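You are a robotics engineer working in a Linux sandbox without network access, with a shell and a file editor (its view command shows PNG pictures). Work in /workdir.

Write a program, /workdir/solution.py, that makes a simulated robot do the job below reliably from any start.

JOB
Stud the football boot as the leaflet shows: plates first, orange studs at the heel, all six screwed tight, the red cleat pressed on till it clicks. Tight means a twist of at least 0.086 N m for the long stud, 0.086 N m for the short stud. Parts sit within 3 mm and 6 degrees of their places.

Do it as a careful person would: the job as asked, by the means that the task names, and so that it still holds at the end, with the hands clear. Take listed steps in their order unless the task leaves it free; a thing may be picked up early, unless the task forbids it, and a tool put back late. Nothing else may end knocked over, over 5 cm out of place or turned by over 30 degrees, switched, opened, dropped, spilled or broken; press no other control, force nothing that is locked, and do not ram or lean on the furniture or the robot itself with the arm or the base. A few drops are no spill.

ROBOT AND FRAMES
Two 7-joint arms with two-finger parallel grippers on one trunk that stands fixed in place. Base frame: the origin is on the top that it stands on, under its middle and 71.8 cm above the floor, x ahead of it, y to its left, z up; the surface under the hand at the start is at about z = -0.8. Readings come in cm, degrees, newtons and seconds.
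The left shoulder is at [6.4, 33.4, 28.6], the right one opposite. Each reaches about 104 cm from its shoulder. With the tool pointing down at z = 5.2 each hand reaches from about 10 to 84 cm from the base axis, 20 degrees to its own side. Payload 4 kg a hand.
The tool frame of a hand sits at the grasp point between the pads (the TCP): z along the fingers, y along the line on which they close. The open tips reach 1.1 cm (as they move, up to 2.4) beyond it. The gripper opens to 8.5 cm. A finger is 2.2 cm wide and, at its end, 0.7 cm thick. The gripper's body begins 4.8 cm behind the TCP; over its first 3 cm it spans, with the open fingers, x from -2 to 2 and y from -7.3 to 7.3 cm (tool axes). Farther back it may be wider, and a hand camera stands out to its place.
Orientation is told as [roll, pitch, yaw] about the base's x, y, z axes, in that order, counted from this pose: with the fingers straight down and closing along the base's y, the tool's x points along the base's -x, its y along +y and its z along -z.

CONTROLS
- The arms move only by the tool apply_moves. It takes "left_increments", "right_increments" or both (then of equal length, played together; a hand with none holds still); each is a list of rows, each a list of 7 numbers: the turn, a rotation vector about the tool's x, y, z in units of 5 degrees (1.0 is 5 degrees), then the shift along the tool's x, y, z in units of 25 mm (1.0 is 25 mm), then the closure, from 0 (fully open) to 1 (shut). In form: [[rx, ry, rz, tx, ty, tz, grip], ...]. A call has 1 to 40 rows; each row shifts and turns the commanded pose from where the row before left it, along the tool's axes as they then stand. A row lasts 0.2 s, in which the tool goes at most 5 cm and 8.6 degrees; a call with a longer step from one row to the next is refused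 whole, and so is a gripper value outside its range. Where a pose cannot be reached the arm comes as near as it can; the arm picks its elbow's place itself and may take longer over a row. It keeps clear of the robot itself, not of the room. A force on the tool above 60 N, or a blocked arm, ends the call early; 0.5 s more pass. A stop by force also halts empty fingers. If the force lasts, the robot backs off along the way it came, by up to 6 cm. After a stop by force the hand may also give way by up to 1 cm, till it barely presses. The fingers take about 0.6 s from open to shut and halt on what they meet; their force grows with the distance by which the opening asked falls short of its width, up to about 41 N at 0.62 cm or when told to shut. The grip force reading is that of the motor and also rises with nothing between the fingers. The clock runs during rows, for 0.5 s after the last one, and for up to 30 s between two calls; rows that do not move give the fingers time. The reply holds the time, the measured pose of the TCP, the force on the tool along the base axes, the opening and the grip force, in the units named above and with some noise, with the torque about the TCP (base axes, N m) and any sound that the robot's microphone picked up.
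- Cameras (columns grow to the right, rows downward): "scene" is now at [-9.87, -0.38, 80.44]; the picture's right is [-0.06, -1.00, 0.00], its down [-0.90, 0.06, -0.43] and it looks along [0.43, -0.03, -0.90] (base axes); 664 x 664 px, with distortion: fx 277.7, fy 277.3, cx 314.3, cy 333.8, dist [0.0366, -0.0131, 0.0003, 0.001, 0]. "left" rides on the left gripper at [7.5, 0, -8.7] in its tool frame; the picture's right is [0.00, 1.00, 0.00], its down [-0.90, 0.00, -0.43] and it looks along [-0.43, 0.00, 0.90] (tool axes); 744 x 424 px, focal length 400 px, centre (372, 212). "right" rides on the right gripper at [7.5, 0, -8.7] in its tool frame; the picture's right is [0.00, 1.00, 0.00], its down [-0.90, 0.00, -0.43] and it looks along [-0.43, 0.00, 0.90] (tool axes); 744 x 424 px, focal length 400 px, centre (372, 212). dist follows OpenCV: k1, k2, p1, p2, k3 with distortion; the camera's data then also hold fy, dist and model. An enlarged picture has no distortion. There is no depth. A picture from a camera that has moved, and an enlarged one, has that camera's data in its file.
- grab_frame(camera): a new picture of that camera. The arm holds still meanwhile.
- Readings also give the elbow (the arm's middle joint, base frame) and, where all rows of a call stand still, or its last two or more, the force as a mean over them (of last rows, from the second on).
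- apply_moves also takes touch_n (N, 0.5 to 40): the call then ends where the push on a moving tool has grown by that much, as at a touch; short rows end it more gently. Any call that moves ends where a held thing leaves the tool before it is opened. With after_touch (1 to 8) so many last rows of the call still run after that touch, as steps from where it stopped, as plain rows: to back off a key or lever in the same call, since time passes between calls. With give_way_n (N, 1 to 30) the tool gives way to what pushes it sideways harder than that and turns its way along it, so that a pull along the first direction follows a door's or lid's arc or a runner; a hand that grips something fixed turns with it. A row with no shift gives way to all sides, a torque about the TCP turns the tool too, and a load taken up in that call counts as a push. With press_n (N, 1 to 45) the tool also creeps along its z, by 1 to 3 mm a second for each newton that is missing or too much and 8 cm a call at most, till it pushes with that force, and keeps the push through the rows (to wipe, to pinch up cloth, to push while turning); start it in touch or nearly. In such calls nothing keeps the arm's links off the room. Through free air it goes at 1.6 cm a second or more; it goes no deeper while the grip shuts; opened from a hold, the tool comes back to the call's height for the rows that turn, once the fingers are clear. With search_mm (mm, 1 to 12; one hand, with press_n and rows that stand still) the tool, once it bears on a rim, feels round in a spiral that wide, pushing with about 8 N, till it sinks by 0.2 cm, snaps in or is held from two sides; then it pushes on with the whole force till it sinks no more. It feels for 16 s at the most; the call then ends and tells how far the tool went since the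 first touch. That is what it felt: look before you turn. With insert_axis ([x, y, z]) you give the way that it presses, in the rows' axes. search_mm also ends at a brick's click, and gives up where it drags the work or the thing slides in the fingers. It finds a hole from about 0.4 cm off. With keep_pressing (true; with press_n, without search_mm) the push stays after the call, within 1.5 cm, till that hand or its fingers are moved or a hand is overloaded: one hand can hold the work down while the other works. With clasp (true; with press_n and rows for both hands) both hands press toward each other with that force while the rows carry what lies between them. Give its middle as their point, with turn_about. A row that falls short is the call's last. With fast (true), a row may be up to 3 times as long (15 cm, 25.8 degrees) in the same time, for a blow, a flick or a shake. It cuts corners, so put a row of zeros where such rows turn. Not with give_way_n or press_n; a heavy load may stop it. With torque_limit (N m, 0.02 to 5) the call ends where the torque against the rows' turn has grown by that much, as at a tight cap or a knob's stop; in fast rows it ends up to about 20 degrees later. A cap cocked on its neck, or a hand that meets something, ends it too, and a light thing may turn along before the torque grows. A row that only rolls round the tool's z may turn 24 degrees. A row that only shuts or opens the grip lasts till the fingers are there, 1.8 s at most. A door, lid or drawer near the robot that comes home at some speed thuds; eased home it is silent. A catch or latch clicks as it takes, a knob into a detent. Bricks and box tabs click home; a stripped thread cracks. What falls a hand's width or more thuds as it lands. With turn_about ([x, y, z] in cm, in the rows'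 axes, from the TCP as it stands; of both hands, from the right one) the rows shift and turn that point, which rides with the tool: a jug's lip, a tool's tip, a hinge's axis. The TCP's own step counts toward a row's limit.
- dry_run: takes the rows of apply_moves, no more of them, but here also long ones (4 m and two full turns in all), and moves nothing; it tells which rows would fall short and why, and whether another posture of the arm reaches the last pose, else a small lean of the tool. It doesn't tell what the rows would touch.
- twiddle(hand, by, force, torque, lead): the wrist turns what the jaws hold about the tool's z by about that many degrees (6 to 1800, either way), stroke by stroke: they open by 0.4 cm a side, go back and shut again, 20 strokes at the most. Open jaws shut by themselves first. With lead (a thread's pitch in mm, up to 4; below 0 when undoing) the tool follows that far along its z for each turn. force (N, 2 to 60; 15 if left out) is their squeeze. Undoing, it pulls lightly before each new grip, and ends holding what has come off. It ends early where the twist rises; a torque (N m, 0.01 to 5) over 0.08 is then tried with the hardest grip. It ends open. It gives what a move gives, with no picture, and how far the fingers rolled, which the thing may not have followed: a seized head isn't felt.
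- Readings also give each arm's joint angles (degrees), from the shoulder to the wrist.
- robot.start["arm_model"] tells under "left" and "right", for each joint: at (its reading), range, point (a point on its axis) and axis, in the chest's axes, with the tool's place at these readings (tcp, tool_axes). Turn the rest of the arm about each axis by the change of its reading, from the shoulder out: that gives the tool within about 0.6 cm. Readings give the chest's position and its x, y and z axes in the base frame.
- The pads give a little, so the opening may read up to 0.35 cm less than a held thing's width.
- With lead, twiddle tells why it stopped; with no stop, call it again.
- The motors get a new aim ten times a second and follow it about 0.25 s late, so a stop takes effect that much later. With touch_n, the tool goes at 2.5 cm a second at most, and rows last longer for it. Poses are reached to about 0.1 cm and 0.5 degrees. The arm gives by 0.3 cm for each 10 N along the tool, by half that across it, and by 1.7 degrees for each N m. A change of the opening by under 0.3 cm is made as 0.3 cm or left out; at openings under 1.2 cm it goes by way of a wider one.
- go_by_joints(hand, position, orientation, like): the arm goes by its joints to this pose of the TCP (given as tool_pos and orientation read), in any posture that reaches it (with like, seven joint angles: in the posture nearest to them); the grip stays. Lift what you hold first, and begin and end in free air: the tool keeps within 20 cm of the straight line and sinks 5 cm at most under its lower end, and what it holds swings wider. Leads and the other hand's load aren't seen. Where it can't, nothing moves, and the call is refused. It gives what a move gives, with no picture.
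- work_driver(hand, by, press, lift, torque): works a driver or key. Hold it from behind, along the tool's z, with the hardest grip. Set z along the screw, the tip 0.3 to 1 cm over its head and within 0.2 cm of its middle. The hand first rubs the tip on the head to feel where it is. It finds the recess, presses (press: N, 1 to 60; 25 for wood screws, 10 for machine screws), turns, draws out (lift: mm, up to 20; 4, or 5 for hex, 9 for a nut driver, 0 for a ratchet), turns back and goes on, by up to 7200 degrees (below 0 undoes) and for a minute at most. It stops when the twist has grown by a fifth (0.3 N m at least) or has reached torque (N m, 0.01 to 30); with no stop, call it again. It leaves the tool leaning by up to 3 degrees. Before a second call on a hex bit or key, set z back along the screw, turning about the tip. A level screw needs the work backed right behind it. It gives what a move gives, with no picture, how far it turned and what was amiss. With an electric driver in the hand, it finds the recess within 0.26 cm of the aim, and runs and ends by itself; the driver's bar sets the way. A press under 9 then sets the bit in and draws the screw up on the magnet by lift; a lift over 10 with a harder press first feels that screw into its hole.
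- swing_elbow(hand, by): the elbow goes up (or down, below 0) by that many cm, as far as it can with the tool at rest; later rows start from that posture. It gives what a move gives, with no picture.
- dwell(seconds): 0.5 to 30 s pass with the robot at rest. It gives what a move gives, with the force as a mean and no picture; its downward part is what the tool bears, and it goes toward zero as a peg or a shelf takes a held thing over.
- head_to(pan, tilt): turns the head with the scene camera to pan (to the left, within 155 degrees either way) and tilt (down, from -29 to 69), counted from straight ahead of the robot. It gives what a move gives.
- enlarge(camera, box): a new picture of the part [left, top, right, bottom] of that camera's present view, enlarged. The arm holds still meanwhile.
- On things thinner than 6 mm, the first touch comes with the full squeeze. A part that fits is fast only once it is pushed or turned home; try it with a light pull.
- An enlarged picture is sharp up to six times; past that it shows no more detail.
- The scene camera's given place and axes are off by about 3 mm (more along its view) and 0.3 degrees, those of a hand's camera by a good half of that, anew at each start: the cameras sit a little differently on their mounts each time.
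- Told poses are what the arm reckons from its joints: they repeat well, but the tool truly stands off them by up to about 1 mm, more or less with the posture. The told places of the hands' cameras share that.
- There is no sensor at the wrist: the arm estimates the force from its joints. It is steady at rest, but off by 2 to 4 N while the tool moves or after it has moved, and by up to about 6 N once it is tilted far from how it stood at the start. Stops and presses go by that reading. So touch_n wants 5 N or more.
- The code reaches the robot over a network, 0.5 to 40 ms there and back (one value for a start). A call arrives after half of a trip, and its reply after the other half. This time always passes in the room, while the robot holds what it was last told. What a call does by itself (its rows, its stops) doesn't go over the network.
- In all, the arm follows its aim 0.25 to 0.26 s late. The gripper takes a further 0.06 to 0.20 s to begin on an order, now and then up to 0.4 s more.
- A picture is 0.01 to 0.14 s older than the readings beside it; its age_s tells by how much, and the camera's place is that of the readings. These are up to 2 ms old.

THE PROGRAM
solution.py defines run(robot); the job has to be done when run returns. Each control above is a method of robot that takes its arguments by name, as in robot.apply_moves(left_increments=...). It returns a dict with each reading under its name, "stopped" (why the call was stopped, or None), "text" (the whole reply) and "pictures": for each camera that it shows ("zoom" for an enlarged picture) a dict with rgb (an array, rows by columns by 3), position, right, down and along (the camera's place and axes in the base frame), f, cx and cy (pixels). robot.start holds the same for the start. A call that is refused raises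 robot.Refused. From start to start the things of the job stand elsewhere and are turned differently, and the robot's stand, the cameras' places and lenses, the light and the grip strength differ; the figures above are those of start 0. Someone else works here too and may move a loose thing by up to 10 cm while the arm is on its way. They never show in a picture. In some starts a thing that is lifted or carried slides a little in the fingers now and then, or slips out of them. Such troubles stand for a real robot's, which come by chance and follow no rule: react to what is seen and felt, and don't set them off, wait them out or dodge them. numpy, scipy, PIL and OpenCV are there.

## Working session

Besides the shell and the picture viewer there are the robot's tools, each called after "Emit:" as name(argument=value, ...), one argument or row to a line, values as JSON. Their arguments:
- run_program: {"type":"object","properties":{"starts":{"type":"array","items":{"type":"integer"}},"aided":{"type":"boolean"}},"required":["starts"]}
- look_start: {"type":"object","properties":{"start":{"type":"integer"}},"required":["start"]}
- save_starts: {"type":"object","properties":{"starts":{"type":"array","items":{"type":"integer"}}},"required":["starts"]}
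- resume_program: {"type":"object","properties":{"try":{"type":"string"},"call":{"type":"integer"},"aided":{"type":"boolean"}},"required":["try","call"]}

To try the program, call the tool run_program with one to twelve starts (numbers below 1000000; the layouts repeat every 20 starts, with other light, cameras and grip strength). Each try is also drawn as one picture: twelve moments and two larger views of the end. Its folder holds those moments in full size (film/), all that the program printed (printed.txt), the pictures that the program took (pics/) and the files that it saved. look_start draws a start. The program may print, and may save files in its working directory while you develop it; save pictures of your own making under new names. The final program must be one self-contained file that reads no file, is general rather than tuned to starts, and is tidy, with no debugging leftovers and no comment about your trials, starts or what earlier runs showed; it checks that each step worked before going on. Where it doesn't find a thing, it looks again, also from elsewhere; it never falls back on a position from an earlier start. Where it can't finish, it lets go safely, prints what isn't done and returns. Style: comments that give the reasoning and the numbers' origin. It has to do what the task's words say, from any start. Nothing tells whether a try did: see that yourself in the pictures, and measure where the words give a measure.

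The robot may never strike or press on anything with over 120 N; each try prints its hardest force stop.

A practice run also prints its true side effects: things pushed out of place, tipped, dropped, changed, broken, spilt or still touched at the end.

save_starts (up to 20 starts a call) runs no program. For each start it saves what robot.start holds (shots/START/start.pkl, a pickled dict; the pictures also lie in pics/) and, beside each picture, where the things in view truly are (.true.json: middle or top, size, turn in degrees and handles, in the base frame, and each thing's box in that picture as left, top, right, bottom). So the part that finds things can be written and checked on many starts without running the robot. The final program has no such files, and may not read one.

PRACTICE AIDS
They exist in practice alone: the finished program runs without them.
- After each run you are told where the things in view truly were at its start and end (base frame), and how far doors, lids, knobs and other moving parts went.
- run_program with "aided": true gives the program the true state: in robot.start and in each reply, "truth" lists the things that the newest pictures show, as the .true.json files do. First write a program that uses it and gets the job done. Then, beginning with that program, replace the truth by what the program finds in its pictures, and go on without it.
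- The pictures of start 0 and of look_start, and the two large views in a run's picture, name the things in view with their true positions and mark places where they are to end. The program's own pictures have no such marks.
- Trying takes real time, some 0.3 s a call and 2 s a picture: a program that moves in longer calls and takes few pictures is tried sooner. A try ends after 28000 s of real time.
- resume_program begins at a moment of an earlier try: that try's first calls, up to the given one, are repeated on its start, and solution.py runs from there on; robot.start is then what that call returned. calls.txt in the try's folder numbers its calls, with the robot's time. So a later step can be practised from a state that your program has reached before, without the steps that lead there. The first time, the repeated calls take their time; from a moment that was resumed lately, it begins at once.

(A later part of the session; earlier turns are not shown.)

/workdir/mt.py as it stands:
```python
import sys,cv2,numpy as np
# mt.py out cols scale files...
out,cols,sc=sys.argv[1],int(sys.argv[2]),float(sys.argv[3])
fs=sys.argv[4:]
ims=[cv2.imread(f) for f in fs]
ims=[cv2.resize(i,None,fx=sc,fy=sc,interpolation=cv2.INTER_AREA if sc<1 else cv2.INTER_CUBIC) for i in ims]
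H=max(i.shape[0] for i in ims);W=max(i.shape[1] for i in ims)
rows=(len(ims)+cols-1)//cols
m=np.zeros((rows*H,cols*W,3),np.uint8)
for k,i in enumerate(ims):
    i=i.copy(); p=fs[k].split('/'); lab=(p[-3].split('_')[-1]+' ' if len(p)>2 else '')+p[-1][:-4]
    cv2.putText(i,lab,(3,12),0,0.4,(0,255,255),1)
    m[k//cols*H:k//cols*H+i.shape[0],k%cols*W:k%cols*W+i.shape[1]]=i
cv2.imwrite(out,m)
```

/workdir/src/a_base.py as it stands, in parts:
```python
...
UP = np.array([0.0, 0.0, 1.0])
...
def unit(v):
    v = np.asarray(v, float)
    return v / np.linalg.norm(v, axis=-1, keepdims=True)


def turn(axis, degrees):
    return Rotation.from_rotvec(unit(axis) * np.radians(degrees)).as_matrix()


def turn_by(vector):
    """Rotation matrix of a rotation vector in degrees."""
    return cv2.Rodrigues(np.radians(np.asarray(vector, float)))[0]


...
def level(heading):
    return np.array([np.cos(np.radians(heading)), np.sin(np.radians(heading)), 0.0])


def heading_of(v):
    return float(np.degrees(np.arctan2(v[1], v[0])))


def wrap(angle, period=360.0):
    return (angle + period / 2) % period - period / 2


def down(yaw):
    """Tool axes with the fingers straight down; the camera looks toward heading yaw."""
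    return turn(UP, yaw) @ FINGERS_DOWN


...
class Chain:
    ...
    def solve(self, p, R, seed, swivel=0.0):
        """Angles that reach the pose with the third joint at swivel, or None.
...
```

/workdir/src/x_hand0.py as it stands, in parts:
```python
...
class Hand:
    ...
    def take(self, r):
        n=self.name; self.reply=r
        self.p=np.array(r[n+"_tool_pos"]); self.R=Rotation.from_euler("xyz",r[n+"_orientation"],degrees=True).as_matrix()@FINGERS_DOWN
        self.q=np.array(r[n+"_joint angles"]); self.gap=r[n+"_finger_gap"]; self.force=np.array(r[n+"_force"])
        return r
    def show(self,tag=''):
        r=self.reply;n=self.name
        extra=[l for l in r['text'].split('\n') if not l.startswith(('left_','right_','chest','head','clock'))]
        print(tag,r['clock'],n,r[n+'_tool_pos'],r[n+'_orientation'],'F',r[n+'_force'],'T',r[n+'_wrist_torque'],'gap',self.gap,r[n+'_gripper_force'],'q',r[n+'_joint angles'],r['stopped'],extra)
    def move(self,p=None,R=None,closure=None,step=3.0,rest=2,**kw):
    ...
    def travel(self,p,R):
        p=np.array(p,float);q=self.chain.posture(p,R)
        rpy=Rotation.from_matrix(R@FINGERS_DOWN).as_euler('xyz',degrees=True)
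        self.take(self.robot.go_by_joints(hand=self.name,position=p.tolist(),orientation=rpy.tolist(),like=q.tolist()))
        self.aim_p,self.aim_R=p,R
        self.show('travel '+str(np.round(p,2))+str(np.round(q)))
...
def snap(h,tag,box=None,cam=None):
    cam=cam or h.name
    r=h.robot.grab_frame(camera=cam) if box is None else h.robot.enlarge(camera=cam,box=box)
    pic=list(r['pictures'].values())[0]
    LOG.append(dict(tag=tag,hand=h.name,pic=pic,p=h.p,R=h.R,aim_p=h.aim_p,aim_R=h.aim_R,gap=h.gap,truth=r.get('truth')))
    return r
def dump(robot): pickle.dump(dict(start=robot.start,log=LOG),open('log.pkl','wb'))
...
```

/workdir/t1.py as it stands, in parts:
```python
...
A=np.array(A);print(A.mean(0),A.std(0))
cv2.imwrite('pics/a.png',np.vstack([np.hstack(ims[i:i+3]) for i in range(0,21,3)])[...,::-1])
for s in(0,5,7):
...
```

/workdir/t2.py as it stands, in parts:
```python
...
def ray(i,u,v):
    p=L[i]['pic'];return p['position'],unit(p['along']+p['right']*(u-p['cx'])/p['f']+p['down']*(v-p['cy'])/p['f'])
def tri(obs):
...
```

View /workdir/pics/b.png

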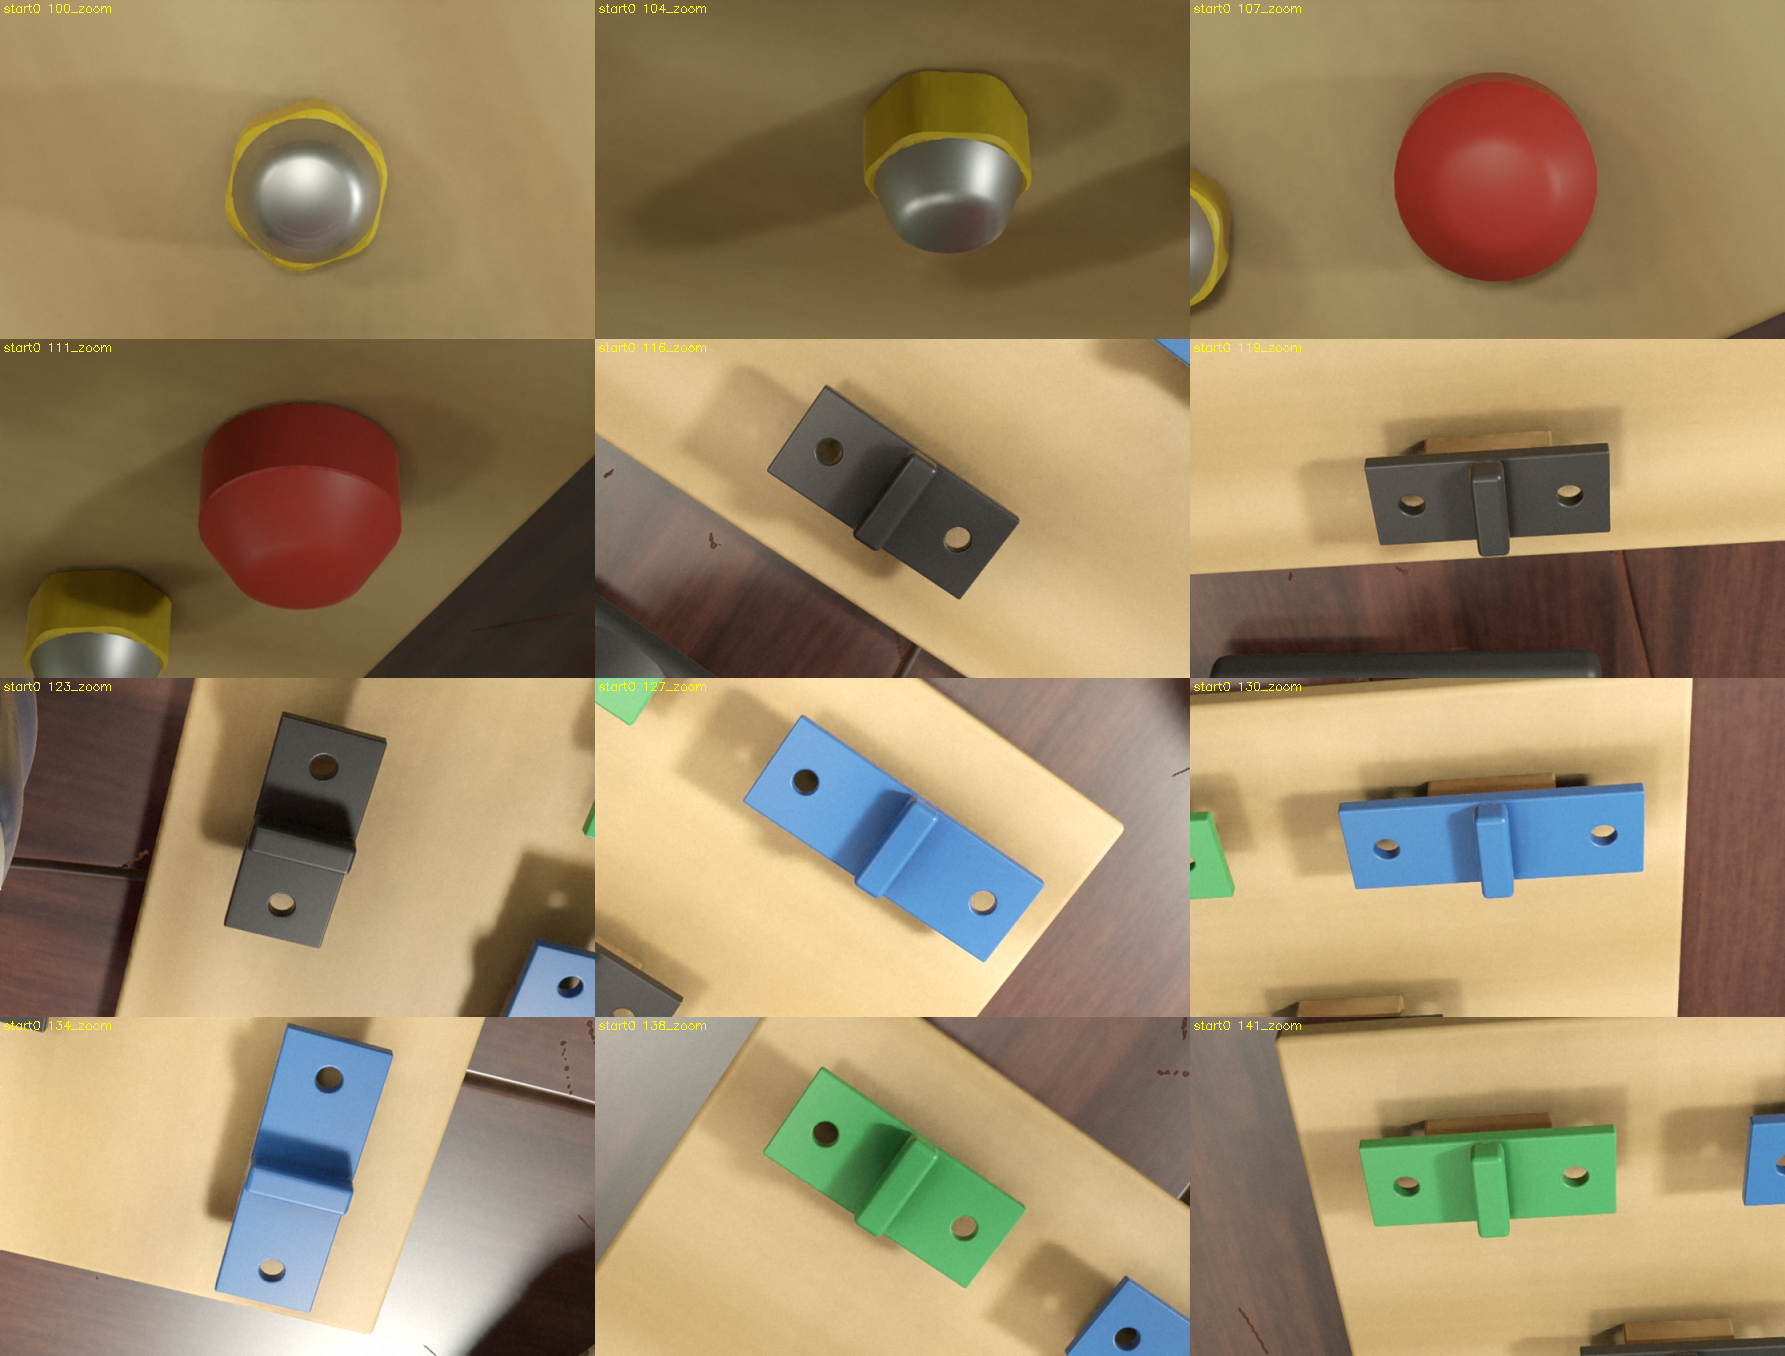

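```bash
cd /workdir; cat > src/b_fit.py <<'E'


# ---------------------------------------------------------------- shapes

class Shape:
    """A thing made of convex solids, with the edges that a camera sees on it.

    holes lists (middle, radius, outward z sign) of round holes in its flat faces.
    """

    def __init__(self, solids, holes=(), spacing=0.12):
        self.solids = [np.asarray(s, float) for s in solids]
        self.corners = np.vstack(self.solids)
        self.planes, rows = [], []
        for solid in self.solids:
            hull = ConvexHull(solid)
            self.planes.append(np.unique(hull.equations.round(4), axis=0))
            for i, (triangle, others) in enumerate(zip(hull.simplices, hull.neighbors)):
                for k, j in enumerate(others):
                    n, m = hull.equations[i, :3], hull.equations[j, :3]
                    if j > i and n @ m < 0.9999:
                        a, b = solid[np.delete(triangle, k)]
                        length = np.linalg.norm(b - a)
                        count = int(length / spacing) + 1
                        rows += [[*(a + (b - a) * (s + 0.5) / count), *unit(b - a), *n, *m,
                                  length / count] for s in range(count)]
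        for middle, radius, sign in holes:
            rows += [[*(middle + radius * level(a)), *level(a + 90), *(sign * UP), 0, 0, 0,
                      radius * np.radians(15)] for a in range(0, 360, 15)]
        rows = np.array(rows)
        self.points, self.tangents = rows[:, 0:3], rows[:, 3:6]
        self.sides, self.lengths = (rows[:, 6:9], rows[:, 9:12]), rows[:, 12]
        self.sharp = (self.sides[0] * self.sides[1]).sum(1) < np.cos(np.radians(40))

    def hides(self, points, eye):
        """Which of the points lie inside or behind the shape, seen from the eye."""
        hidden = np.zeros(len(points), bool)
        for planes in self.planes:
            height = points @ planes[:, :3].T + planes[:, 3] + 0.015
            rate = (eye - points) @ planes[:, :3].T + 1e-12
            enters = np.where(rate < 0, -height / rate, 0).max(1).clip(0)
            leaves = np.where(rate > 0, -height / rate, 1).min(1)
            hidden |= enters < leaves
        return hidden

    def edges(self, eye):
        """Indices of the outline and crease points seen from the eye."""
        first, second = (((eye - self.points) * n).sum(1) > 0 for n in self.sides)
        seen = np.flatnonzero((first != second) | (self.sharp & first))
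        return seen[~self.hides(self.points[seen], eye)]


def box(x, y, z):
    return np.array(list(itertools.product(x, y, z)), float)


def lathe(profile, sides=24):
    """Corners of a turned solid from its (radius, height) pairs."""
    return np.array([r * level(a * 360 / sides) + h * UP for r, h in profile for a in range(sides)])


# ---------------------------------------------------------------- pictures

class View:
    """A picture with its camera. mount corrects the told pose: cm and degrees in its axes."""

    def __init__(self, picture, mount=np.zeros(6)):
        self.rgb = np.ascontiguousarray(picture["rgb"])
        self.f = picture["f"]
        self.centre = np.array([picture["cx"], picture["cy"]]) - 0.5
        u, _, vt = np.linalg.svd(np.c_[picture["right"], picture["down"], picture["along"]])
        self.told = u @ vt, np.array(picture["position"], float)
        self.R, self.eye = self.corrected(mount)
        self.smooth = cv2.GaussianBlur(self.rgb.astype(np.float32), (0, 0), 0.9)
        self.free = np.ones(self.rgb.shape[:2], np.uint8)

    def corrected(self, mount):
        R, eye = self.told
        return R @ turn_by(mount[3:]), eye + R @ mount[:3]

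    def pixels(self, local):
        return self.f * local[..., :2] / np.maximum(local[..., 2:], 0.1) + self.centre

    def project(self, points):
        return self.pixels((np.asarray(points) - self.eye) @ self.R)

    def ray(self, pixel):
        flat = (np.asarray(pixel, float) - self.centre) / self.f
        return unit(flat @ self.R[:, :2].T + self.R[:, 2])

    def on_level(self, pixel, z):
        ray = self.ray(pixel)
        return self.eye + ray * (z - self.eye[2]) / ray[..., 2:]

    def scale(self, point):
        """Pixels per cm at that point."""
        return self.f / max((point - self.eye) @ self.R[:, 2], 0.1)

    def sample(self, image, pixels):
        grid = np.asarray(pixels, np.float32)
        flat = grid.reshape(grid.shape[0], -1, 2)
        out = cv2.remap(image, flat, None, cv2.INTER_LINEAR, borderMode=cv2.BORDER_REPLICATE)
        return out.reshape(grid.shape[:-1] + image.shape[2:])

    def shows(self, pixels, border=3):
        rows, columns = self.free.shape
        inside = ((pixels > border) & (pixels < [columns - border, rows - border])).all(-1)
        return inside & (self.sample(self.free, pixels) > 0)

    def paint(self, image, solids, value=1):
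        for solid in solids:
            outline = cv2.convexHull(np.round(self.project(solid) * 8).astype(np.int32))
            cv2.fillConvexPoly(image, outline, value, shift=3)
        return image


def match_edges(view, shape, R, t, reach):
    """Look across each edge of the shape (posed in the camera's axes) for a step in colour.

    Gives the model points, the edges' normals, the pixels found, and for each point the
    length of edge that it stands for and how clear its step is (0 to 1).
    """
    seen = shape.edges(-R.T @ t)
    here = view.pixels(shape.points[seen] @ R.T + t)
    if len(seen):
        shown = view.shows(here)
        seen, here = seen[shown], here[shown]
    if len(seen) == 0:
        return None
    points, scale = shape.points[seen], view.f / t[2]
    along = (view.pixels((points + 0.01 * shape.tangents[seen]) @ R.T + t) - here) * 100 + 1e-9
    length = shape.lengths[seen] * np.linalg.norm(along, axis=1) / scale
    along = unit(along)
    normal = along[:, ::-1] * [1, -1]
    span = max(reach * scale, 2.0)
    offsets = np.arange(-round(span * 2) - 2, round(span * 2) + 3) / 2
    line = here[:, None] + normal[:, None] * offsets[:, None]
    colours = sum(view.sample(view.smooth, line + along[:, None] * s) for s in (-1.2, 0, 1.2)) / 3
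    # Dividing by the root of the brightness lets edges in shade count like lit ones.
    step = np.linalg.norm(colours[:, 2:] - colours[:, :-2], axis=2)
    step *= np.sqrt(120 / (colours[:, 1:-1].mean(2) + 20))
    before, middle, after = step[:, :-2], step[:, 1:-1], step[:, 2:]
    peaks = (middle >= before) & (middle > after)
    worth = peaks * np.sqrt(middle) * np.exp(-0.7 * (offsets[2:-2] / span) ** 2)
    pick = np.arange(len(seen)), worth.argmax(1)
    a, b, c = before[pick], middle[pick], after[pick]
    shift = offsets[2:-2][pick[1]] + np.clip(0.25 * (a - c) / (a - 2 * b + c - 1e-6), -0.5, 0.5)
    clear = np.clip((b - 2.0) / 6.0, 0, 1) * peaks[pick]
    return points, normal, here + normal * shift[:, None], length, clear


def fit_edges(sights, x0, spread, reaches):
    """Adjust the numbers x till the shapes' edges lie on the pictures' edges.

    sights lists (view, shape, locate), where locate(x, view) gives the shape's axes and
    origin in that camera's axes. spread tells how far each number may be off x0, reaches
    how far (cm) to look for an edge in each round. Gives x and, for each sight, the share
    of its edges that the picture bears out (nan if none are in the picture).
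    """
    x0, spread = np.array(x0, float), np.array(spread, float)
    x = x0.copy()
    for reach in reaches:
        found = [match_edges(view, shape, *locate(x, view), reach) for view, shape, locate in sights]
        used = [(sight, match) for sight, match in zip(sights, found) if match is not None]
        if not used:
            return x, np.full(len(sights), np.nan)

        def misses(x):
            out = []
            for (view, _, locate), (points, normal, pixels, _, _) in used:
                R, t = locate(x, view)
                local = points @ R.T + t
                out.append(((view.pixels(local) - pixels) * normal).sum(1) * local[:, 2] / view.f)
            return out

        # Each mm of clear edge counts as one measurement good to 0.3 mm.
        trust = np.concatenate([match[3] * match[4] for _, match in used]) / 0.1 / 0.03 ** 2
        miss = np.concatenate(misses(x))
        J = np.array([(np.concatenate(misses(x + d)) - miss) * 100 for d in np.diag(spread) / 100]).T
        step = np.zeros(len(x))
        for _ in range(5):
            weight = trust / (1 + ((miss + J @ step) / (reach / 3)) ** 2)
            step = -np.linalg.solve(J.T @ (J * weight[:, None]) + np.eye(len(x)),
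                                    J.T @ (weight * miss) + (x - x0) / spread)
        x = x + step * spread
    left = iter(misses(x))
    shares = [np.nan if match is None else
              np.average(match[4] * (np.abs(next(left)) < 0.6 * reaches[-1]), weights=match[3] + 1e-9)
              for match in found]
    return x, np.array(shares)
E
cat > dev.py <<'E'
import pickle,glob,sys,time
for f in sorted(glob.glob('/workdir/src/[a-w]_*.py')): exec(compile(open(f).read(),f,'exec'))
np.set_printoptions(precision=3,suppress=True,linewidth=200)
def overlay(view,shape,R,t,size=220,half=None,cam=None):
    Rc,eye=cam or (view.R,view.eye)
    Rl,tl=Rc.T@R,Rc.T@(t-eye)
    P=view.pixels(shape.points[shape.edges(-Rl.T@tl)]@Rl.T+tl)
    c=(P.min(0)+P.max(0))/2; h=half or (P.max(0)-P.min(0)).max()*0.7
    s=size/2/h
    M=np.array([[s,0,size/2-s*c[0]],[0,s,size/2-s*c[1]]])
    im=cv2.warpAffine(view.rgb,M,(size,size),flags=cv2.INTER_CUBIC)
    for p in P: cv2.circle(im,tuple(np.round(M@[*p,1]).astype(int).tolist()),0,(0,255,255),-1)
    return im
def sheet(ims,cols,name='pics/a.png'):
    ims=list(ims)+[ims[0]*0]*(-len(ims)%cols)
    cv2.imwrite(name,np.vstack([np.hstack(ims[i:i+cols]) for i in range(0,len(ims),cols)])[...,::-1])
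E
cat > t3.py <<'E'
exec(open('dev.py').read())
L=pickle.load(open('runs/004_start0/log.pkl','rb'))['log']
V=[View(l['pic']) for l in L if l['tag'] in('bootz','boot')]
P=np.array([[23.087,9.315],[26.897,9.118],[24.585,1.614],[21.697,-2.647],[27.032,-2.904],[22.036,-8.219],[26.152,-8.434]])
def mk(d):
    post=Shape([lathe([(d[0],-d[3]),(d[0],-d[2]),(d[1],0)],20)],spacing=.06)
    peg=Shape([lathe([(d[4],-d[6]-.05),(d[4],-d[6]),(d[5],0)],20)],spacing=.06)
    return post,peg
def loc(i):
    def f(x,v):
        R,e=v.corrected(x[16:]);return R.T,R.T@(np.r_[x[2*i:2*i+2],x[15 if i==2 else 14]]-e)
    return f
def go(d,x,re):
    post,peg=mk(d)
    S=[(v,peg if i==2 else post,loc(i)) for v in V for i in range(7) if v.shows(v.project([[*P[i],15.5]]),20)[0]]
    x,sh=fit_edges(S,x,[1]*16+[.3,.3,.001,.3,.3,.3],re);return x,sh,S
x=np.r_[P.ravel(),15.7,15.2,np.zeros(6)]
d=np.array([.25,.17,.1,1.0,.4,.3,.1])
x,sh,S=go(d,x,[.15,.15,.1,.1,.07,.05,.04,.04]);print(x,sh.mean())
def score(d):
    post,peg=mk(d);tot=[]
    for (v,s,l) in S:
        if v.f<500: continue
        s=peg if s.corners[:,0].max()>.33 else post
        R,t=l(x,v);p,n,px,ln,cl=match_edges(v,s,R,t,.04)
        m=((v.pixels(p@R.T+t)-px)*n).sum(1)*t[2]/v.f
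        tot.append(np.average(cl*np.exp(-(m/.015)**2),weights=ln))
    return np.mean(tot)
for it in range(2):
    for k in range(7):
        c=[d[k]+e for e in (np.arange(-.04,.041,.01) if k!=3 else np.arange(-.2,.21,.05))]
        sc=[score(np.r_[d[:k],e,d[k+1:]]) for e in c]; d[k]=c[int(np.argmax(sc))]
    x,sh,S=go(d,x,[.07,.05,.04,.04]);print(d,x[14:],sh.mean())
Q=x[:14].reshape(7,2);h=heading_of(Q[5:].mean(0)-Q[:2].mean(0));print(h,Q[2]);print((Q-Q[2])@turn(UP,h)[:2,:2])
ims=[]
for v,s,l in S[::2]:
    R,t=l(x,v);ims.append(overlay(v,s,R,t,160,cam=(np.eye(3),np.zeros(3))))
sheet(ims,9)
E
time python3 t3.py
```

```text
[23.017  9.328 26.908  9.119 24.576  1.633 21.654 -2.622 27.051 -2.9   21.96  -8.253 26.157 -8.468 15.43  14.93  -0.056 -0.185  0.    -0.14   0.054  0.078] 0.613286058712293
[0.25 0.14 0.09 1.05 0.4  0.3  0.09] [15.425 14.923 -0.065 -0.176  0.    -0.104  0.093  0.092] 0.6398521088473067
[0.25 0.1  0.09 1.05 0.4  0.3  0.09] [15.426 14.924 -0.065 -0.176  0.    -0.102  0.094  0.093] 0.6401040613914111
-92.95182413805526 [24.578  1.634]
[[-7.606 -1.948]
 [-7.597  1.953]
 [ 0.     0.   ]
 [ 4.402 -2.698]
 [ 4.401  2.707]
 [10.009 -2.099]
 [10.007  2.104]]
real	0m3.822s
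user	0m4.789s
sys	0m0.128s
```

View /workdir/pics/a.png

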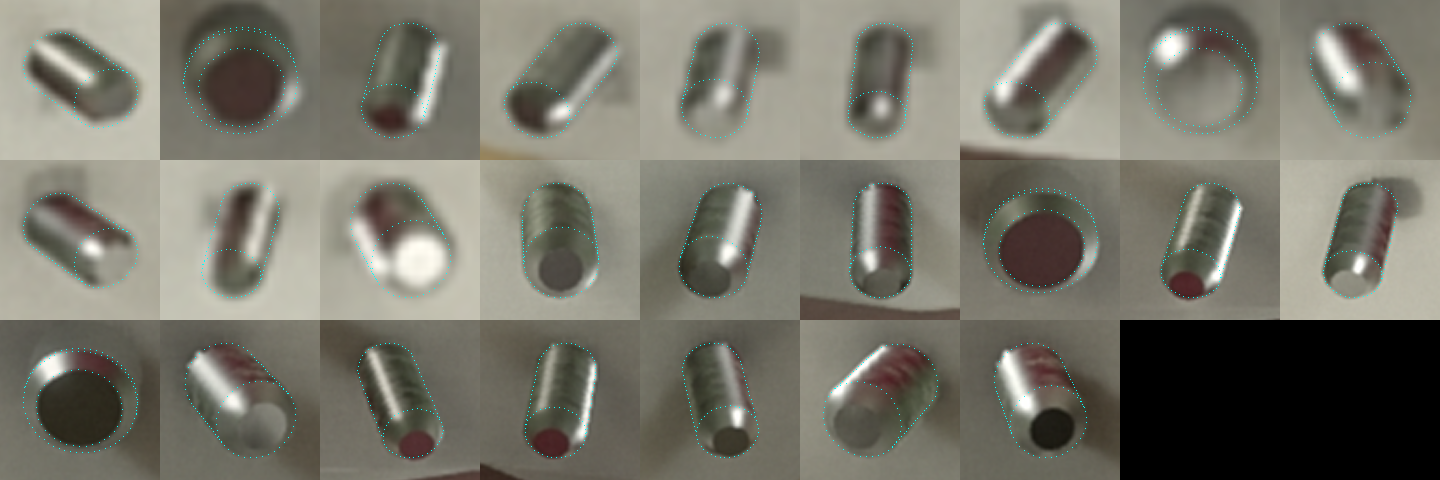

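```bash
cd /workdir; cat > t4.py <<'E'
exec(open('dev.py').read())
L=pickle.load(open('runs/004_start0/log.pkl','rb'))['log']
M=np.array([-0.065,-0.176,0.,-0.102,0.094,0.093])
def hexring(h,af=0.8,rc=0.88):
    return [min(rc,af/np.cos(np.radians(wrap(a,60))))*level(a)+h*UP for k in range(6) for a in (60*k+22,60*k+30,60*k+38)]
def stud(d): return Shape([hexring(0,d[0],d[1])+hexring(d[2],d[0],d[1]),lathe([(d[3],d[2]),(d[4],d[5]),(d[4]*.6,d[6]-.07),(.02,d[6])])],spacing=.08)
def cleat(d): return Shape([lathe([(d[0],0),(d[0],d[1]),(d[2],d[3]),(d[2]*.6,d[4]-.05),(.02,d[4])],36)])
def plate(Ln):
    return lambda d: Shape([box([-Ln/2,Ln/2],[-1.3,1.3],[0,d[0]]),box([-d[1],d[1]],[-d[4],d[4]],[d[0],d[2]])],[(np.array([s*(Ln/2-1),0,d[0]]),d[3],1) for s in(-1,1)])
def loc(x,v):
    R,e=v.corrected(x[4:]);return R.T@turn(UP,x[3]),R.T@(x[:3]-e)
ims=[]
for tag,mk,d,x in [('long stud',stud,[.8,.88,1.0,.78,.57,1.8,2.0],[31.8,-38.3,-.75,-147]),('short stud',stud,[.8,.88,.8,.78,.55,1.3,1.5],[29.4,-23.5,0.05,149]),('centre cleat',cleat,[1.1,.85,.65,1.45,1.6],[38.9,-25.7,0.05,0]),
   ('black',plate(5.9),[.3,.4,1.1,.32,1.3],[27.9,19.7,1.2,5]),('blue',plate(7.4),[.3,.4,1.1,.32,1.3],[32.1,28.2,1.2,5]),('green',plate(6.2),[.3,.4,1.1,.32,1.3],[22.2,27.3,1.2,5])]:
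    V=[View(l['pic']) for l in L if l['tag']==tag]; d=np.array(d); pl=' ' not in tag
    sp=[1,1,.05,30]+([.3,.3,.001,.1,.1,.1] if pl else [1e-4]*6)
    res=[fit_edges([(v,mk(d),loc) for v in V],np.r_[x[:3],x[3]+a,M*(not pl)],sp,[.3,.2,.2,.1,.1,.07,.05]) for a in ((0,) if pl else(0,30))]
    x,sh=max(res,key=lambda r:r[1].mean())
    def score(d):
        s=mk(d);tot=[]
        for v in V:
            R,t=loc(x,v);p,n,px,ln,cl=match_edges(v,s,R,t,.04)
            m=((v.pixels(p@R.T+t)-px)*n).sum(1)*t[2]/v.f
            tot.append(np.average(cl*np.exp(-(m/.02)**2),weights=ln))
        return np.mean(tot)
    for it in range(3):
        for k in range(len(d)):
            c=[d[k]+e for e in np.arange(-.06,.061,.01)]
            sc=[score(np.r_[d[:k],e,d[k+1:]])-abs(e-d[k])*.02 for e in c]; d[k]=c[int(np.argmax(sc))]
        x,sh=fit_edges([(v,mk(d),loc) for v in V],x,sp,[.07,.05])
    print(tag,d,x,sh)
    for v in V: ims.append(overlay(v,mk(d),*loc(x,v),330,cam=(np.eye(3),np.zeros(3))))
sheet(ims[:10],5)
for l in L:
    if l['tag']=='fingers':
        v=View(l['pic'],M);g=l['gap']/2
        print(g,l['R'].T@(v.eye-l['p']),[v.project(l['p']+l['R']@np.array(q)) for q in([1.1,-g-.75,2.4],[1.1,-g,2.4],[1.1,g,2.4],[1.1,g+.75,2.4],[1.1,g+.75,2.3])])
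E
time python3 t4.py
```

```text
long stud [0.68 0.92 1.02 0.83 0.55 1.8  2.  ] [  31.878  -38.347   -0.706 -129.924   -0.065   -0.176    0.      -0.102    0.094    0.093] [0.817]
short stud [0.81 0.88 0.82 0.84 0.63 1.3  1.5 ] [ 29.466 -23.467   0.167 178.963  -0.065  -0.176  -0.     -0.102   0.094   0.093] [0.852 0.679]
centre cleat [1.11 0.9  0.68 1.45 1.6 ] [ 38.912 -25.662   0.133   7.796  -0.065  -0.176   0.     -0.102   0.094   0.093] [0.969 0.736]
black [0.3  0.35 1.06 0.34 1.25] [27.885 19.722  1.168  4.959 -0.166 -0.001 -0.    -0.333  0.032 -0.039] [0.828 0.859 0.878]
blue [0.32 0.35 1.06 0.33 1.25] [32.163 28.117  1.199  4.893 -0.169 -0.071 -0.001 -0.497  0.05  -0.027] [0.819 0.879 0.882]
green [0.32 0.34 1.14 0.33 1.33] [22.087 27.218  1.003  4.82  -0.341  0.007 -0.    -0.125  0.163  0.053] [0.857 0.833]
0.0 [ 7.645 -0.048 -8.757] [array([283.612, 180.094]), array([376.663, 179.911]), array([376.663, 179.911]), array([469.707, 179.728]), array([470.416, 186.07 ])]
0.84 [ 7.655 -0.048 -8.757] [array([179.522, 181.514]), array([272.549, 181.331]), array([480.907, 180.922]), array([573.913, 180.739]), array([575.355, 187.084])]
1.5 [ 7.655 -0.048 -8.757] [array([ 97.651, 181.709]), array([190.685, 181.526]), array([562.753, 180.796]), array([655.753, 180.614]), array([657.771, 186.958])]
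real	0m16.766s
user	0m16.857s
sys	0m0.116s
```

View /workdir/pics/a.png

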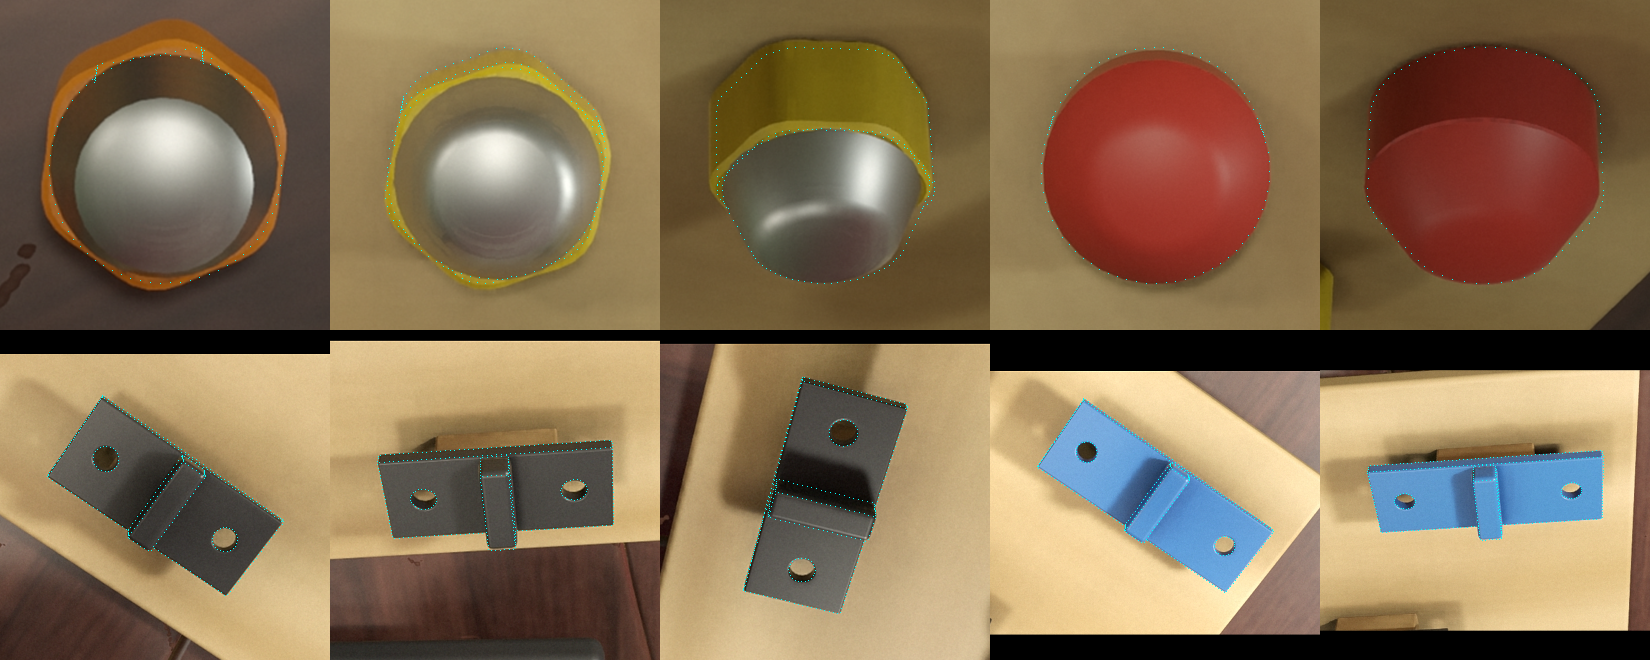

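```bash
cd /workdir; cat > src/x_run2.py <<'E'
def run(robot):
  try:
    L,Rh=Hand(robot,'left'),Hand(robot,'right')
    def tr(r,name,near):
        print('   TRUE',[(t['centre'],t['yaw'],t['tilt'],t['foot_top_z']) for t in r['truth'] if t['name']==name and np.linalg.norm(np.array(t['centre'])[:2]-near[:2])<3])
    def exact(h,p,R=None):
        p=np.array(p,float);h.move(p,R)
        for _ in range(2):
            if np.linalg.norm(h.p-p)>0.025: h.move(h.aim_p+p-h.p)
    Z=[248,170,496,311]
    L.travel([22.2,27.3,10],down(-85)); L.move(closure=.7,rest=3); exact(L,[22.2,27.3,1.65+2.4]); L.move(closure=1,rest=5)
    L.move([22.2,27.3,24]); L.travel([24.06,-8.36,24],down(87)); exact(L,[24.06,-8.36,18.8]); tr(snap(L,'p',Z),'green stud plate',L.p)
    L.move(L.aim_p-1.8*UP,step=.2,touch_n=6); tr(snap(L,'p',Z),'green stud plate',L.p)
    if L.p[2]>17.6: L.move(rest=6,press_n=8,search_mm=3); tr(snap(L,'p',Z),'green stud plate',L.p)
    L.move(closure=.84,rest=4); L.move(L.aim_p+6*UP); tr(snap(L,'p',[186,50,558,262]),'green stud plate',L.p); L.move([30,33,33])
    Rh.travel([29.45,-23.47,25],down(-31)); Rh.move([29.45,-23.47,6],closure=.62); exact(Rh,[29.45,-23.47,2.6]); Rh.move(closure=1,rest=5)
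    Rh.move(Rh.aim_p+20*UP); tr(snap(Rh,'s',Z),'short stud',Rh.p)
    Rh.move([26.157,-8.468,22],down(-93)); exact(Rh,[26.157,-8.468,18.5]); tr(snap(Rh,'s',Z),'short stud',Rh.p)
    Rh.move(Rh.aim_p-1.6*UP,step=.15,touch_n=6); tr(snap(Rh,'s',Z),'short stud',Rh.p)
    for k in range(4):
        r=Rh.take(robot.twiddle(hand='right',by=240,force=15,torque=0.15,lead=1.0)); Rh.show('twiddle'); tr(snap(Rh,'s',Z),'short stud',Rh.p)
    Rh.aim_p,Rh.aim_R=Rh.p,Rh.R
    Rh.move(Rh.aim_p+6*UP); tr(snap(Rh,'s',[186,50,558,262]),'short stud',Rh.p)
    Rh.travel([38.9,-25.66,24],down(-60)); Rh.move([38.9,-25.66,6],closure=.6); exact(Rh,[38.9,-25.66,2.55]); Rh.move(closure=1,rest=5)
    Rh.move(Rh.aim_p+20*UP); Rh.move([24.578,1.634,22]); exact(Rh,[24.578,1.634,18]); tr(snap(Rh,'s',Z),'centre cleat',Rh.p)
    Rh.move(Rh.aim_p-1.4*UP,step=.15,touch_n=6); tr(snap(Rh,'s',Z),'centre cleat',Rh.p)
    for f in (12,20,28,36):
        Rh.move(rest=6,press_n=f); tr(Rh.reply,'centre cleat',Rh.p)
    Rh.move(closure=.6,rest=4);Rh.move(Rh.aim_p+6*UP); tr(snap(Rh,'s',[186,50,558,262]),'centre cleat',Rh.p)
  finally: dump(robot)
E
sed -i "s/if not l.startswith(('left_','right_','chest','head','clock'))/if not l.startswith(('left_','right_','chest','head','clock')) and 'joints allow' not in l/" src/x_hand0.py
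cat src/a_base.py src/x_hand0.py src/x_run2.py > solution.py
```

```text
(no output)
```

Emit:
run_program(
  starts=[0],
  aided=true,
)

```text
start 0: the program crashed; ended at 0 s after 0 calls; force stops 0; side effects: none; picture: runs/005_start0/film.png
truly, at the start (base frame, cm): football boot middle [24.5, 0.4, 7.2], turned -93.0 degrees; black stud plate middle [27.9, 19.7, 1.7], turned -85.0 degrees; blue stud plate middle [32.1, 28.2, 1.7], turned -85.0 degrees; green stud plate middle [22.2, 27.3, 1.7], turned -85.0 degrees; long stud middle [31.8, -38.3, 0.2], turned -147.0 degrees; long stud middle [39.3, -16.7, 1.0], turned 30.0 degrees; short stud middle [29.4, -23.5, 0.7], turned 149.0 degrees; short stud middle [38.2, -29.5, 0.7], turned -85.0 degrees; short stud middle [25.2, -18.6, 0.7], turned -85.0 degrees; short stud middle [33.1, -22.3, 0.7], turned -43.0 degrees; centre cleat middle [38.9, -25.7, 0.8], turned 40.0 degrees; football boot leaflet middle [55.2, -23.8, 12.4], turned -85.0 degrees; sticker middle [37.0, 4.0, -0.8], turned -75.0 degrees
truly, at the end (base frame, cm): football boot middle [24.5, 0.4, 7.2], turned -93.0 degrees; black stud plate middle [27.9, 19.7, 1.7], turned -85.0 degrees; blue stud plate middle [32.1, 28.2, 1.7], turned -85.0 degrees; green stud plate middle [22.2, 27.3, 1.7], turned -85.0 degrees; long stud middle [31.8, -38.3, 0.2], turned -147.0 degrees; long stud middle [39.3, -16.7, 1.0], turned 30.0 degrees; short stud middle [29.4, -23.5, 0.7], turned 149.0 degrees; short stud middle [38.2, -29.5, 0.7], turned -85.0 degrees; short stud middle [25.2, -18.6, 0.7], turned -85.0 degrees; short stud middle [33.1, -22.3, 0.7], turned -43.0 degrees; centre cleat middle [38.9, -25.7, 0.8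], turned 40.0 degrees; football boot leaflet middle [55.2, -23.8, 12.4], turned -85.0 degrees; sticker middle [37.0, 4.0, -0.8], turned -75.0 degrees
Traceback (most recent call last):
  File "solution.py", line 179, in run
    L.travel([22.2,27.3,10],down(-85)); L.move(closure=.7,rest=3); exact(L,[22.2,27.3,1.65+2.4]); L.move(closure=1,rest=5)
    ~~~~~~~~^^^^^^^^^^^^^^^^^^^^^^^^^^
  File "solution.py", line 157, in travel
    self.take(self.robot.go_by_joints(hand=self.name,position=p.tolist(),orientation=rpy.tolist(),like=q.tolist()))
                                                                                                       ^^^^^^^^
AttributeError: 'NoneType' object has no attribute 'tolist'
```

```bash
cd /workdir; D=$(ls -d runs/* | tail -1); echo $D; sed -E 's/ q \[[^]]*, ([-0-9.]+)\]/ q7 \1/' $D/printed.txt | cut -c1-400 | sed -n 4,45p;  python3 mt.py pics/a.png 4 0.6 $D/pics/*zoom.png
```

```text
runs/005_start0
  File "solution.py", line 179, in run
    L.travel([22.2,27.3,10],down(-85)); L.move(closure=.7,rest=3); exact(L,[22.2,27.3,1.65+2.4]); L.move(closure=1,rest=5)
    ~~~~~~~~^^^^^^^^^^^^^^^^^^^^^^^^^^
  File "solution.py", line 157, in travel
    self.take(self.robot.go_by_joints(hand=self.name,position=p.tolist(),orientation=rpy.tolist(),like=q.tolist()))
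                                                                                                       ^^^^^^^^
AttributeError: 'NoneType' object has no attribute 'tolist'[ WARN:0@0.007] global loadsave.cpp:275 findDecoder imread_('runs/005_start0/pics/*zoom.png'): can't open/read file: check file path/integrity
Traceback (most recent call last):
  File "/workdir/mt.py", line 6, in <module>
    ims=[cv2.resize(i,None,fx=sc,fy=sc,interpolation=cv2.INTER_AREA if sc<1 else cv2.INTER_CUBIC) for i in ims]
         ~~~~~~~~~~^^^^^^^^^^^^^^^^^^^^^^^^^^^^^^^^^^^^^^^^^^^^^^^^^^^^^^^^^^^^^^^^^^^^^^^^^^^^^^
cv2.error: OpenCV(4.12.0) /io/opencv/modules/imgproc/src/resize.cpp:4208: error: (-215:Assertion failed) !ssize.empty() in function 'resize'
```

View /workdir/pics/a.png

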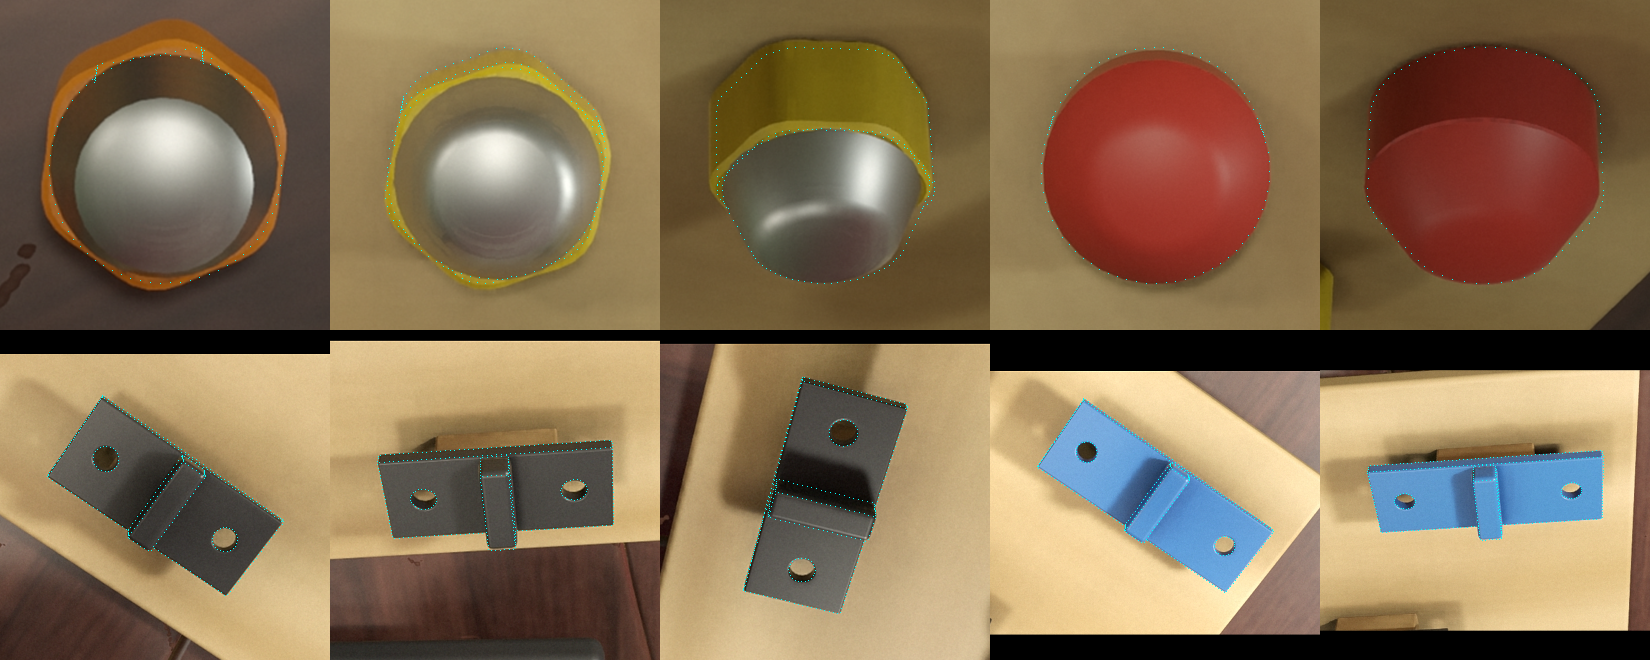

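```bash
cd /workdir; python3 - <<'E'
s=open('src/x_run2.py').read()
s=s.replace("L.travel([22.2,27.3,10],down(-85));","L.travel([28,48,38],down(70)); L=Rh; L.travel([25,15,30],down(-85)); L.move([22.2,27.3,20]); L.move([22.2,27.3,8]);")
s=s.replace("L.travel([24.06,-8.36,24],down(87))","L.move([24.06,-8.36,24],down(-93))").replace("; L.move([30,33,33])","")
open('src/x_run2.py','w').write(s)
E
cat src/a_base.py src/x_hand0.py src/x_run2.py > solution.py
```

```text
(no output)
```

Emit:
run_program(
  starts=[0],
  aided=true,
)

```text
start 0: the program ran to its end; ended at 209 s after 66 calls; force stops 2, the hardest at 60 N; side effects: none; picture: runs/006_start0/film.png
truly, at the start (base frame, cm): football boot middle [24.5, 0.4, 7.2], turned -93.0 degrees; black stud plate middle [27.9, 19.7, 1.7], turned -85.0 degrees; blue stud plate middle [32.1, 28.2, 1.7], turned -85.0 degrees; green stud plate middle [22.2, 27.3, 1.7], turned -85.0 degrees; long stud middle [31.8, -38.3, 0.2], turned -147.0 degrees; long stud middle [39.3, -16.7, 1.0], turned 30.0 degrees; short stud middle [29.4, -23.5, 0.7], turned 149.0 degrees; short stud middle [38.2, -29.5, 0.7], turned -85.0 degrees; short stud middle [25.2, -18.6, 0.7], turned -85.0 degrees; short stud middle [33.1, -22.3, 0.7], turned -43.0 degrees; centre cleat middle [38.9, -25.7, 0.8], turned 40.0 degrees; football boot leaflet middle [55.2, -23.8, 12.4], turned -85.0 degrees; sticker middle [37.0, 4.0, -0.8], turned -75.0 degrees
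truly, at the end (base frame, cm): football boot middle [24.5, 0.0, 7.2], turned -94.0 degrees; black stud plate middle [27.9, 19.7, 1.7], turned -85.0 degrees; blue stud plate middle [32.1, 28.2, 1.7], turned -85.0 degrees; green stud plate middle [23.9, -8.8, 14.7], turned -92.0 degrees; long stud middle [31.8, -38.3, 0.2], turned -147.0 degrees; long stud middle [39.3, -16.7, 1.0], turned 30.0 degrees; short stud middle [26.1, -8.9, 15.6], turned 172.0 degrees; short stud middle [38.2, -29.5, 0.7], turned -85.0 degrees; short stud middle [25.2, -18.6, 0.7], turned -85.0 degrees; short stud middle [33.1, -22.3, 0.7], turned -43.0 degrees; centre cleat middle [25.0, 2.2, 15.3], turned 46.0 degrees; sticker middle [37.0, 4.0, -0.8], turned -75.0 degrees; stud plate board middle [27.5, 23.7, 0.2], turned -85.0 degrees; boot stud board middle [31.7, -24.1, -0.4], turned -85.0 degrees; lamp head middle [65.0, 46.0, 33.5], turned to 0.1 degrees (shut 0.0, open 30.0); sponge middle [28.3, 56.6, 0.8]
truly, parts that move: lamp head turns from 0 (shut) to 30 (open) degrees: 0.1 at the start, 0.1 to 0.1 on the way, 0.1 at the end; left desk drawer slides from 0 (shut) to 260 (open) mm: 0 at the start, 0 to 0 on the way, 0 at the end; right desk drawer slides from 0 (shut) to 260 (open) mm: 0 at the start, 0 to 0 on the way, 0 at the end
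 changed by as much as was asked; the commanded pose now lies on the row's line, as far along as the tool got ["stopped in row 8 (right hand): the force on the tool changed by as much as was asked; the commanded pose now lies on the row's line, as far along as the tool got"]
   TRUE [([24.7, 1.6, 15.6], 40.0, 0, [14.8, 16.4])]
move [24.65  1.62 17.34] 200.0 right [24.68, 1.66, 17.34] [0.1, 0.1, -60.0] F [-1.0, -0.9, 10.2] T [-0.12, 0.09, -0.11] gap 2.16 40.7 q [49.3, 21.7, -16.2, 107.7, 7.6, 51.5, 50.9] None []
   TRUE [([24.7, 1.7, 15.6], 40.0, 0, [14.8, 16.4])]
move [24.68  1.66 17.34] 202.0 right [24.73, 1.77, 17.29] [0.3, 0.1, -60.0] F [-1.0, -2.0, 20.4] T [-0.14, 0.11, -0.11] gap 2.16 40.9 q [49.3, 21.8, -16.2, 107.7, 7.7, 51.2, 50.7] None []
   TRUE [([24.8, 1.8, 15.5], 41.0, 2, [14.7, 16.4])]
move [24.73  1.77 17.29] 204.0 right [24.73, 1.97, 16.35] [0.2, 0.1, -60.1] F [2.1, 1.9, 0.0] T [-0.2, 0.36, 0.1] gap 2.11 40.6 q [49.6, 22.9, -16.1, 108.1, 8.2, 49.9, 50.2] stopped in row 7 (right hand): the force on the tool passed its limit at 60 N (the readings are from after the stop); the commanded pose is now the measured one ['stops so far: 1, the hardest at 60 N', 'stopped in row 7 (right hand): the force on the tool passed its limit at 60 N (the readings are from after the stop); the commanded pose is now the measured one']
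   TRUE [([24.7, 2.1, 15.2], 49.0, 25, [13.8, 16.5])]
move [24.73  1.97 16.35] 205.3 right [24.74, 2.08, 16.48] [0.5, 0.1, -60.0] F [-0.3, -0.2, 2.1] T [-0.21, 0.18, 0.16] gap 2.11 41.0 q [49.7, 22.8, -16.2, 108.1, 8.4, 49.9, 49.9] stopped in row 3 (right hand): the force on the tool passed its limit at 60 N (the readings are from after the stop); the commanded pose is now the measured one ['stops so far: 2, the hardest at 60 N', 'stopped in row 3 (right hand): the force on the tool passed its limit at 60 N (the readings are from after the stop); the commanded pose is now the measured one']
   TRUE [([24.7, 2.2, 15.3], 49.0, 25, [13.9, 16.6])]
move [24.74  2.08 16.48] 207.1 right [24.73, 2.1, 16.54] [0.4, 0.1, -60.0] F [-0.1, 1.3, -0.4] T [-0.2, 0.0, 0.01] gap 3.36 0.2 q [49.7, 22.8, -16.2, 107.9, 8.3, 50.1, 50.0] None ['stops so far: 2, the hardest at 60 N']
move [24.74  2.08 22.48] 208.6 right [24.78, 2.11, 22.5] [0.5, 0.1, -59.9] F [-1.1, 0.6, -1.9] T [-0.05, -0.36, 0.02] gap 3.36 0.0 q [48.3, 17.9, -17.5, 102.1, 6.3, 60.4, 51.9] None ['stops so far: 2, the hardest at 60 N']
   TRUE [([25.0, 2.2, 15.3], 46.0, 23, [14.0, 16.6])]
```

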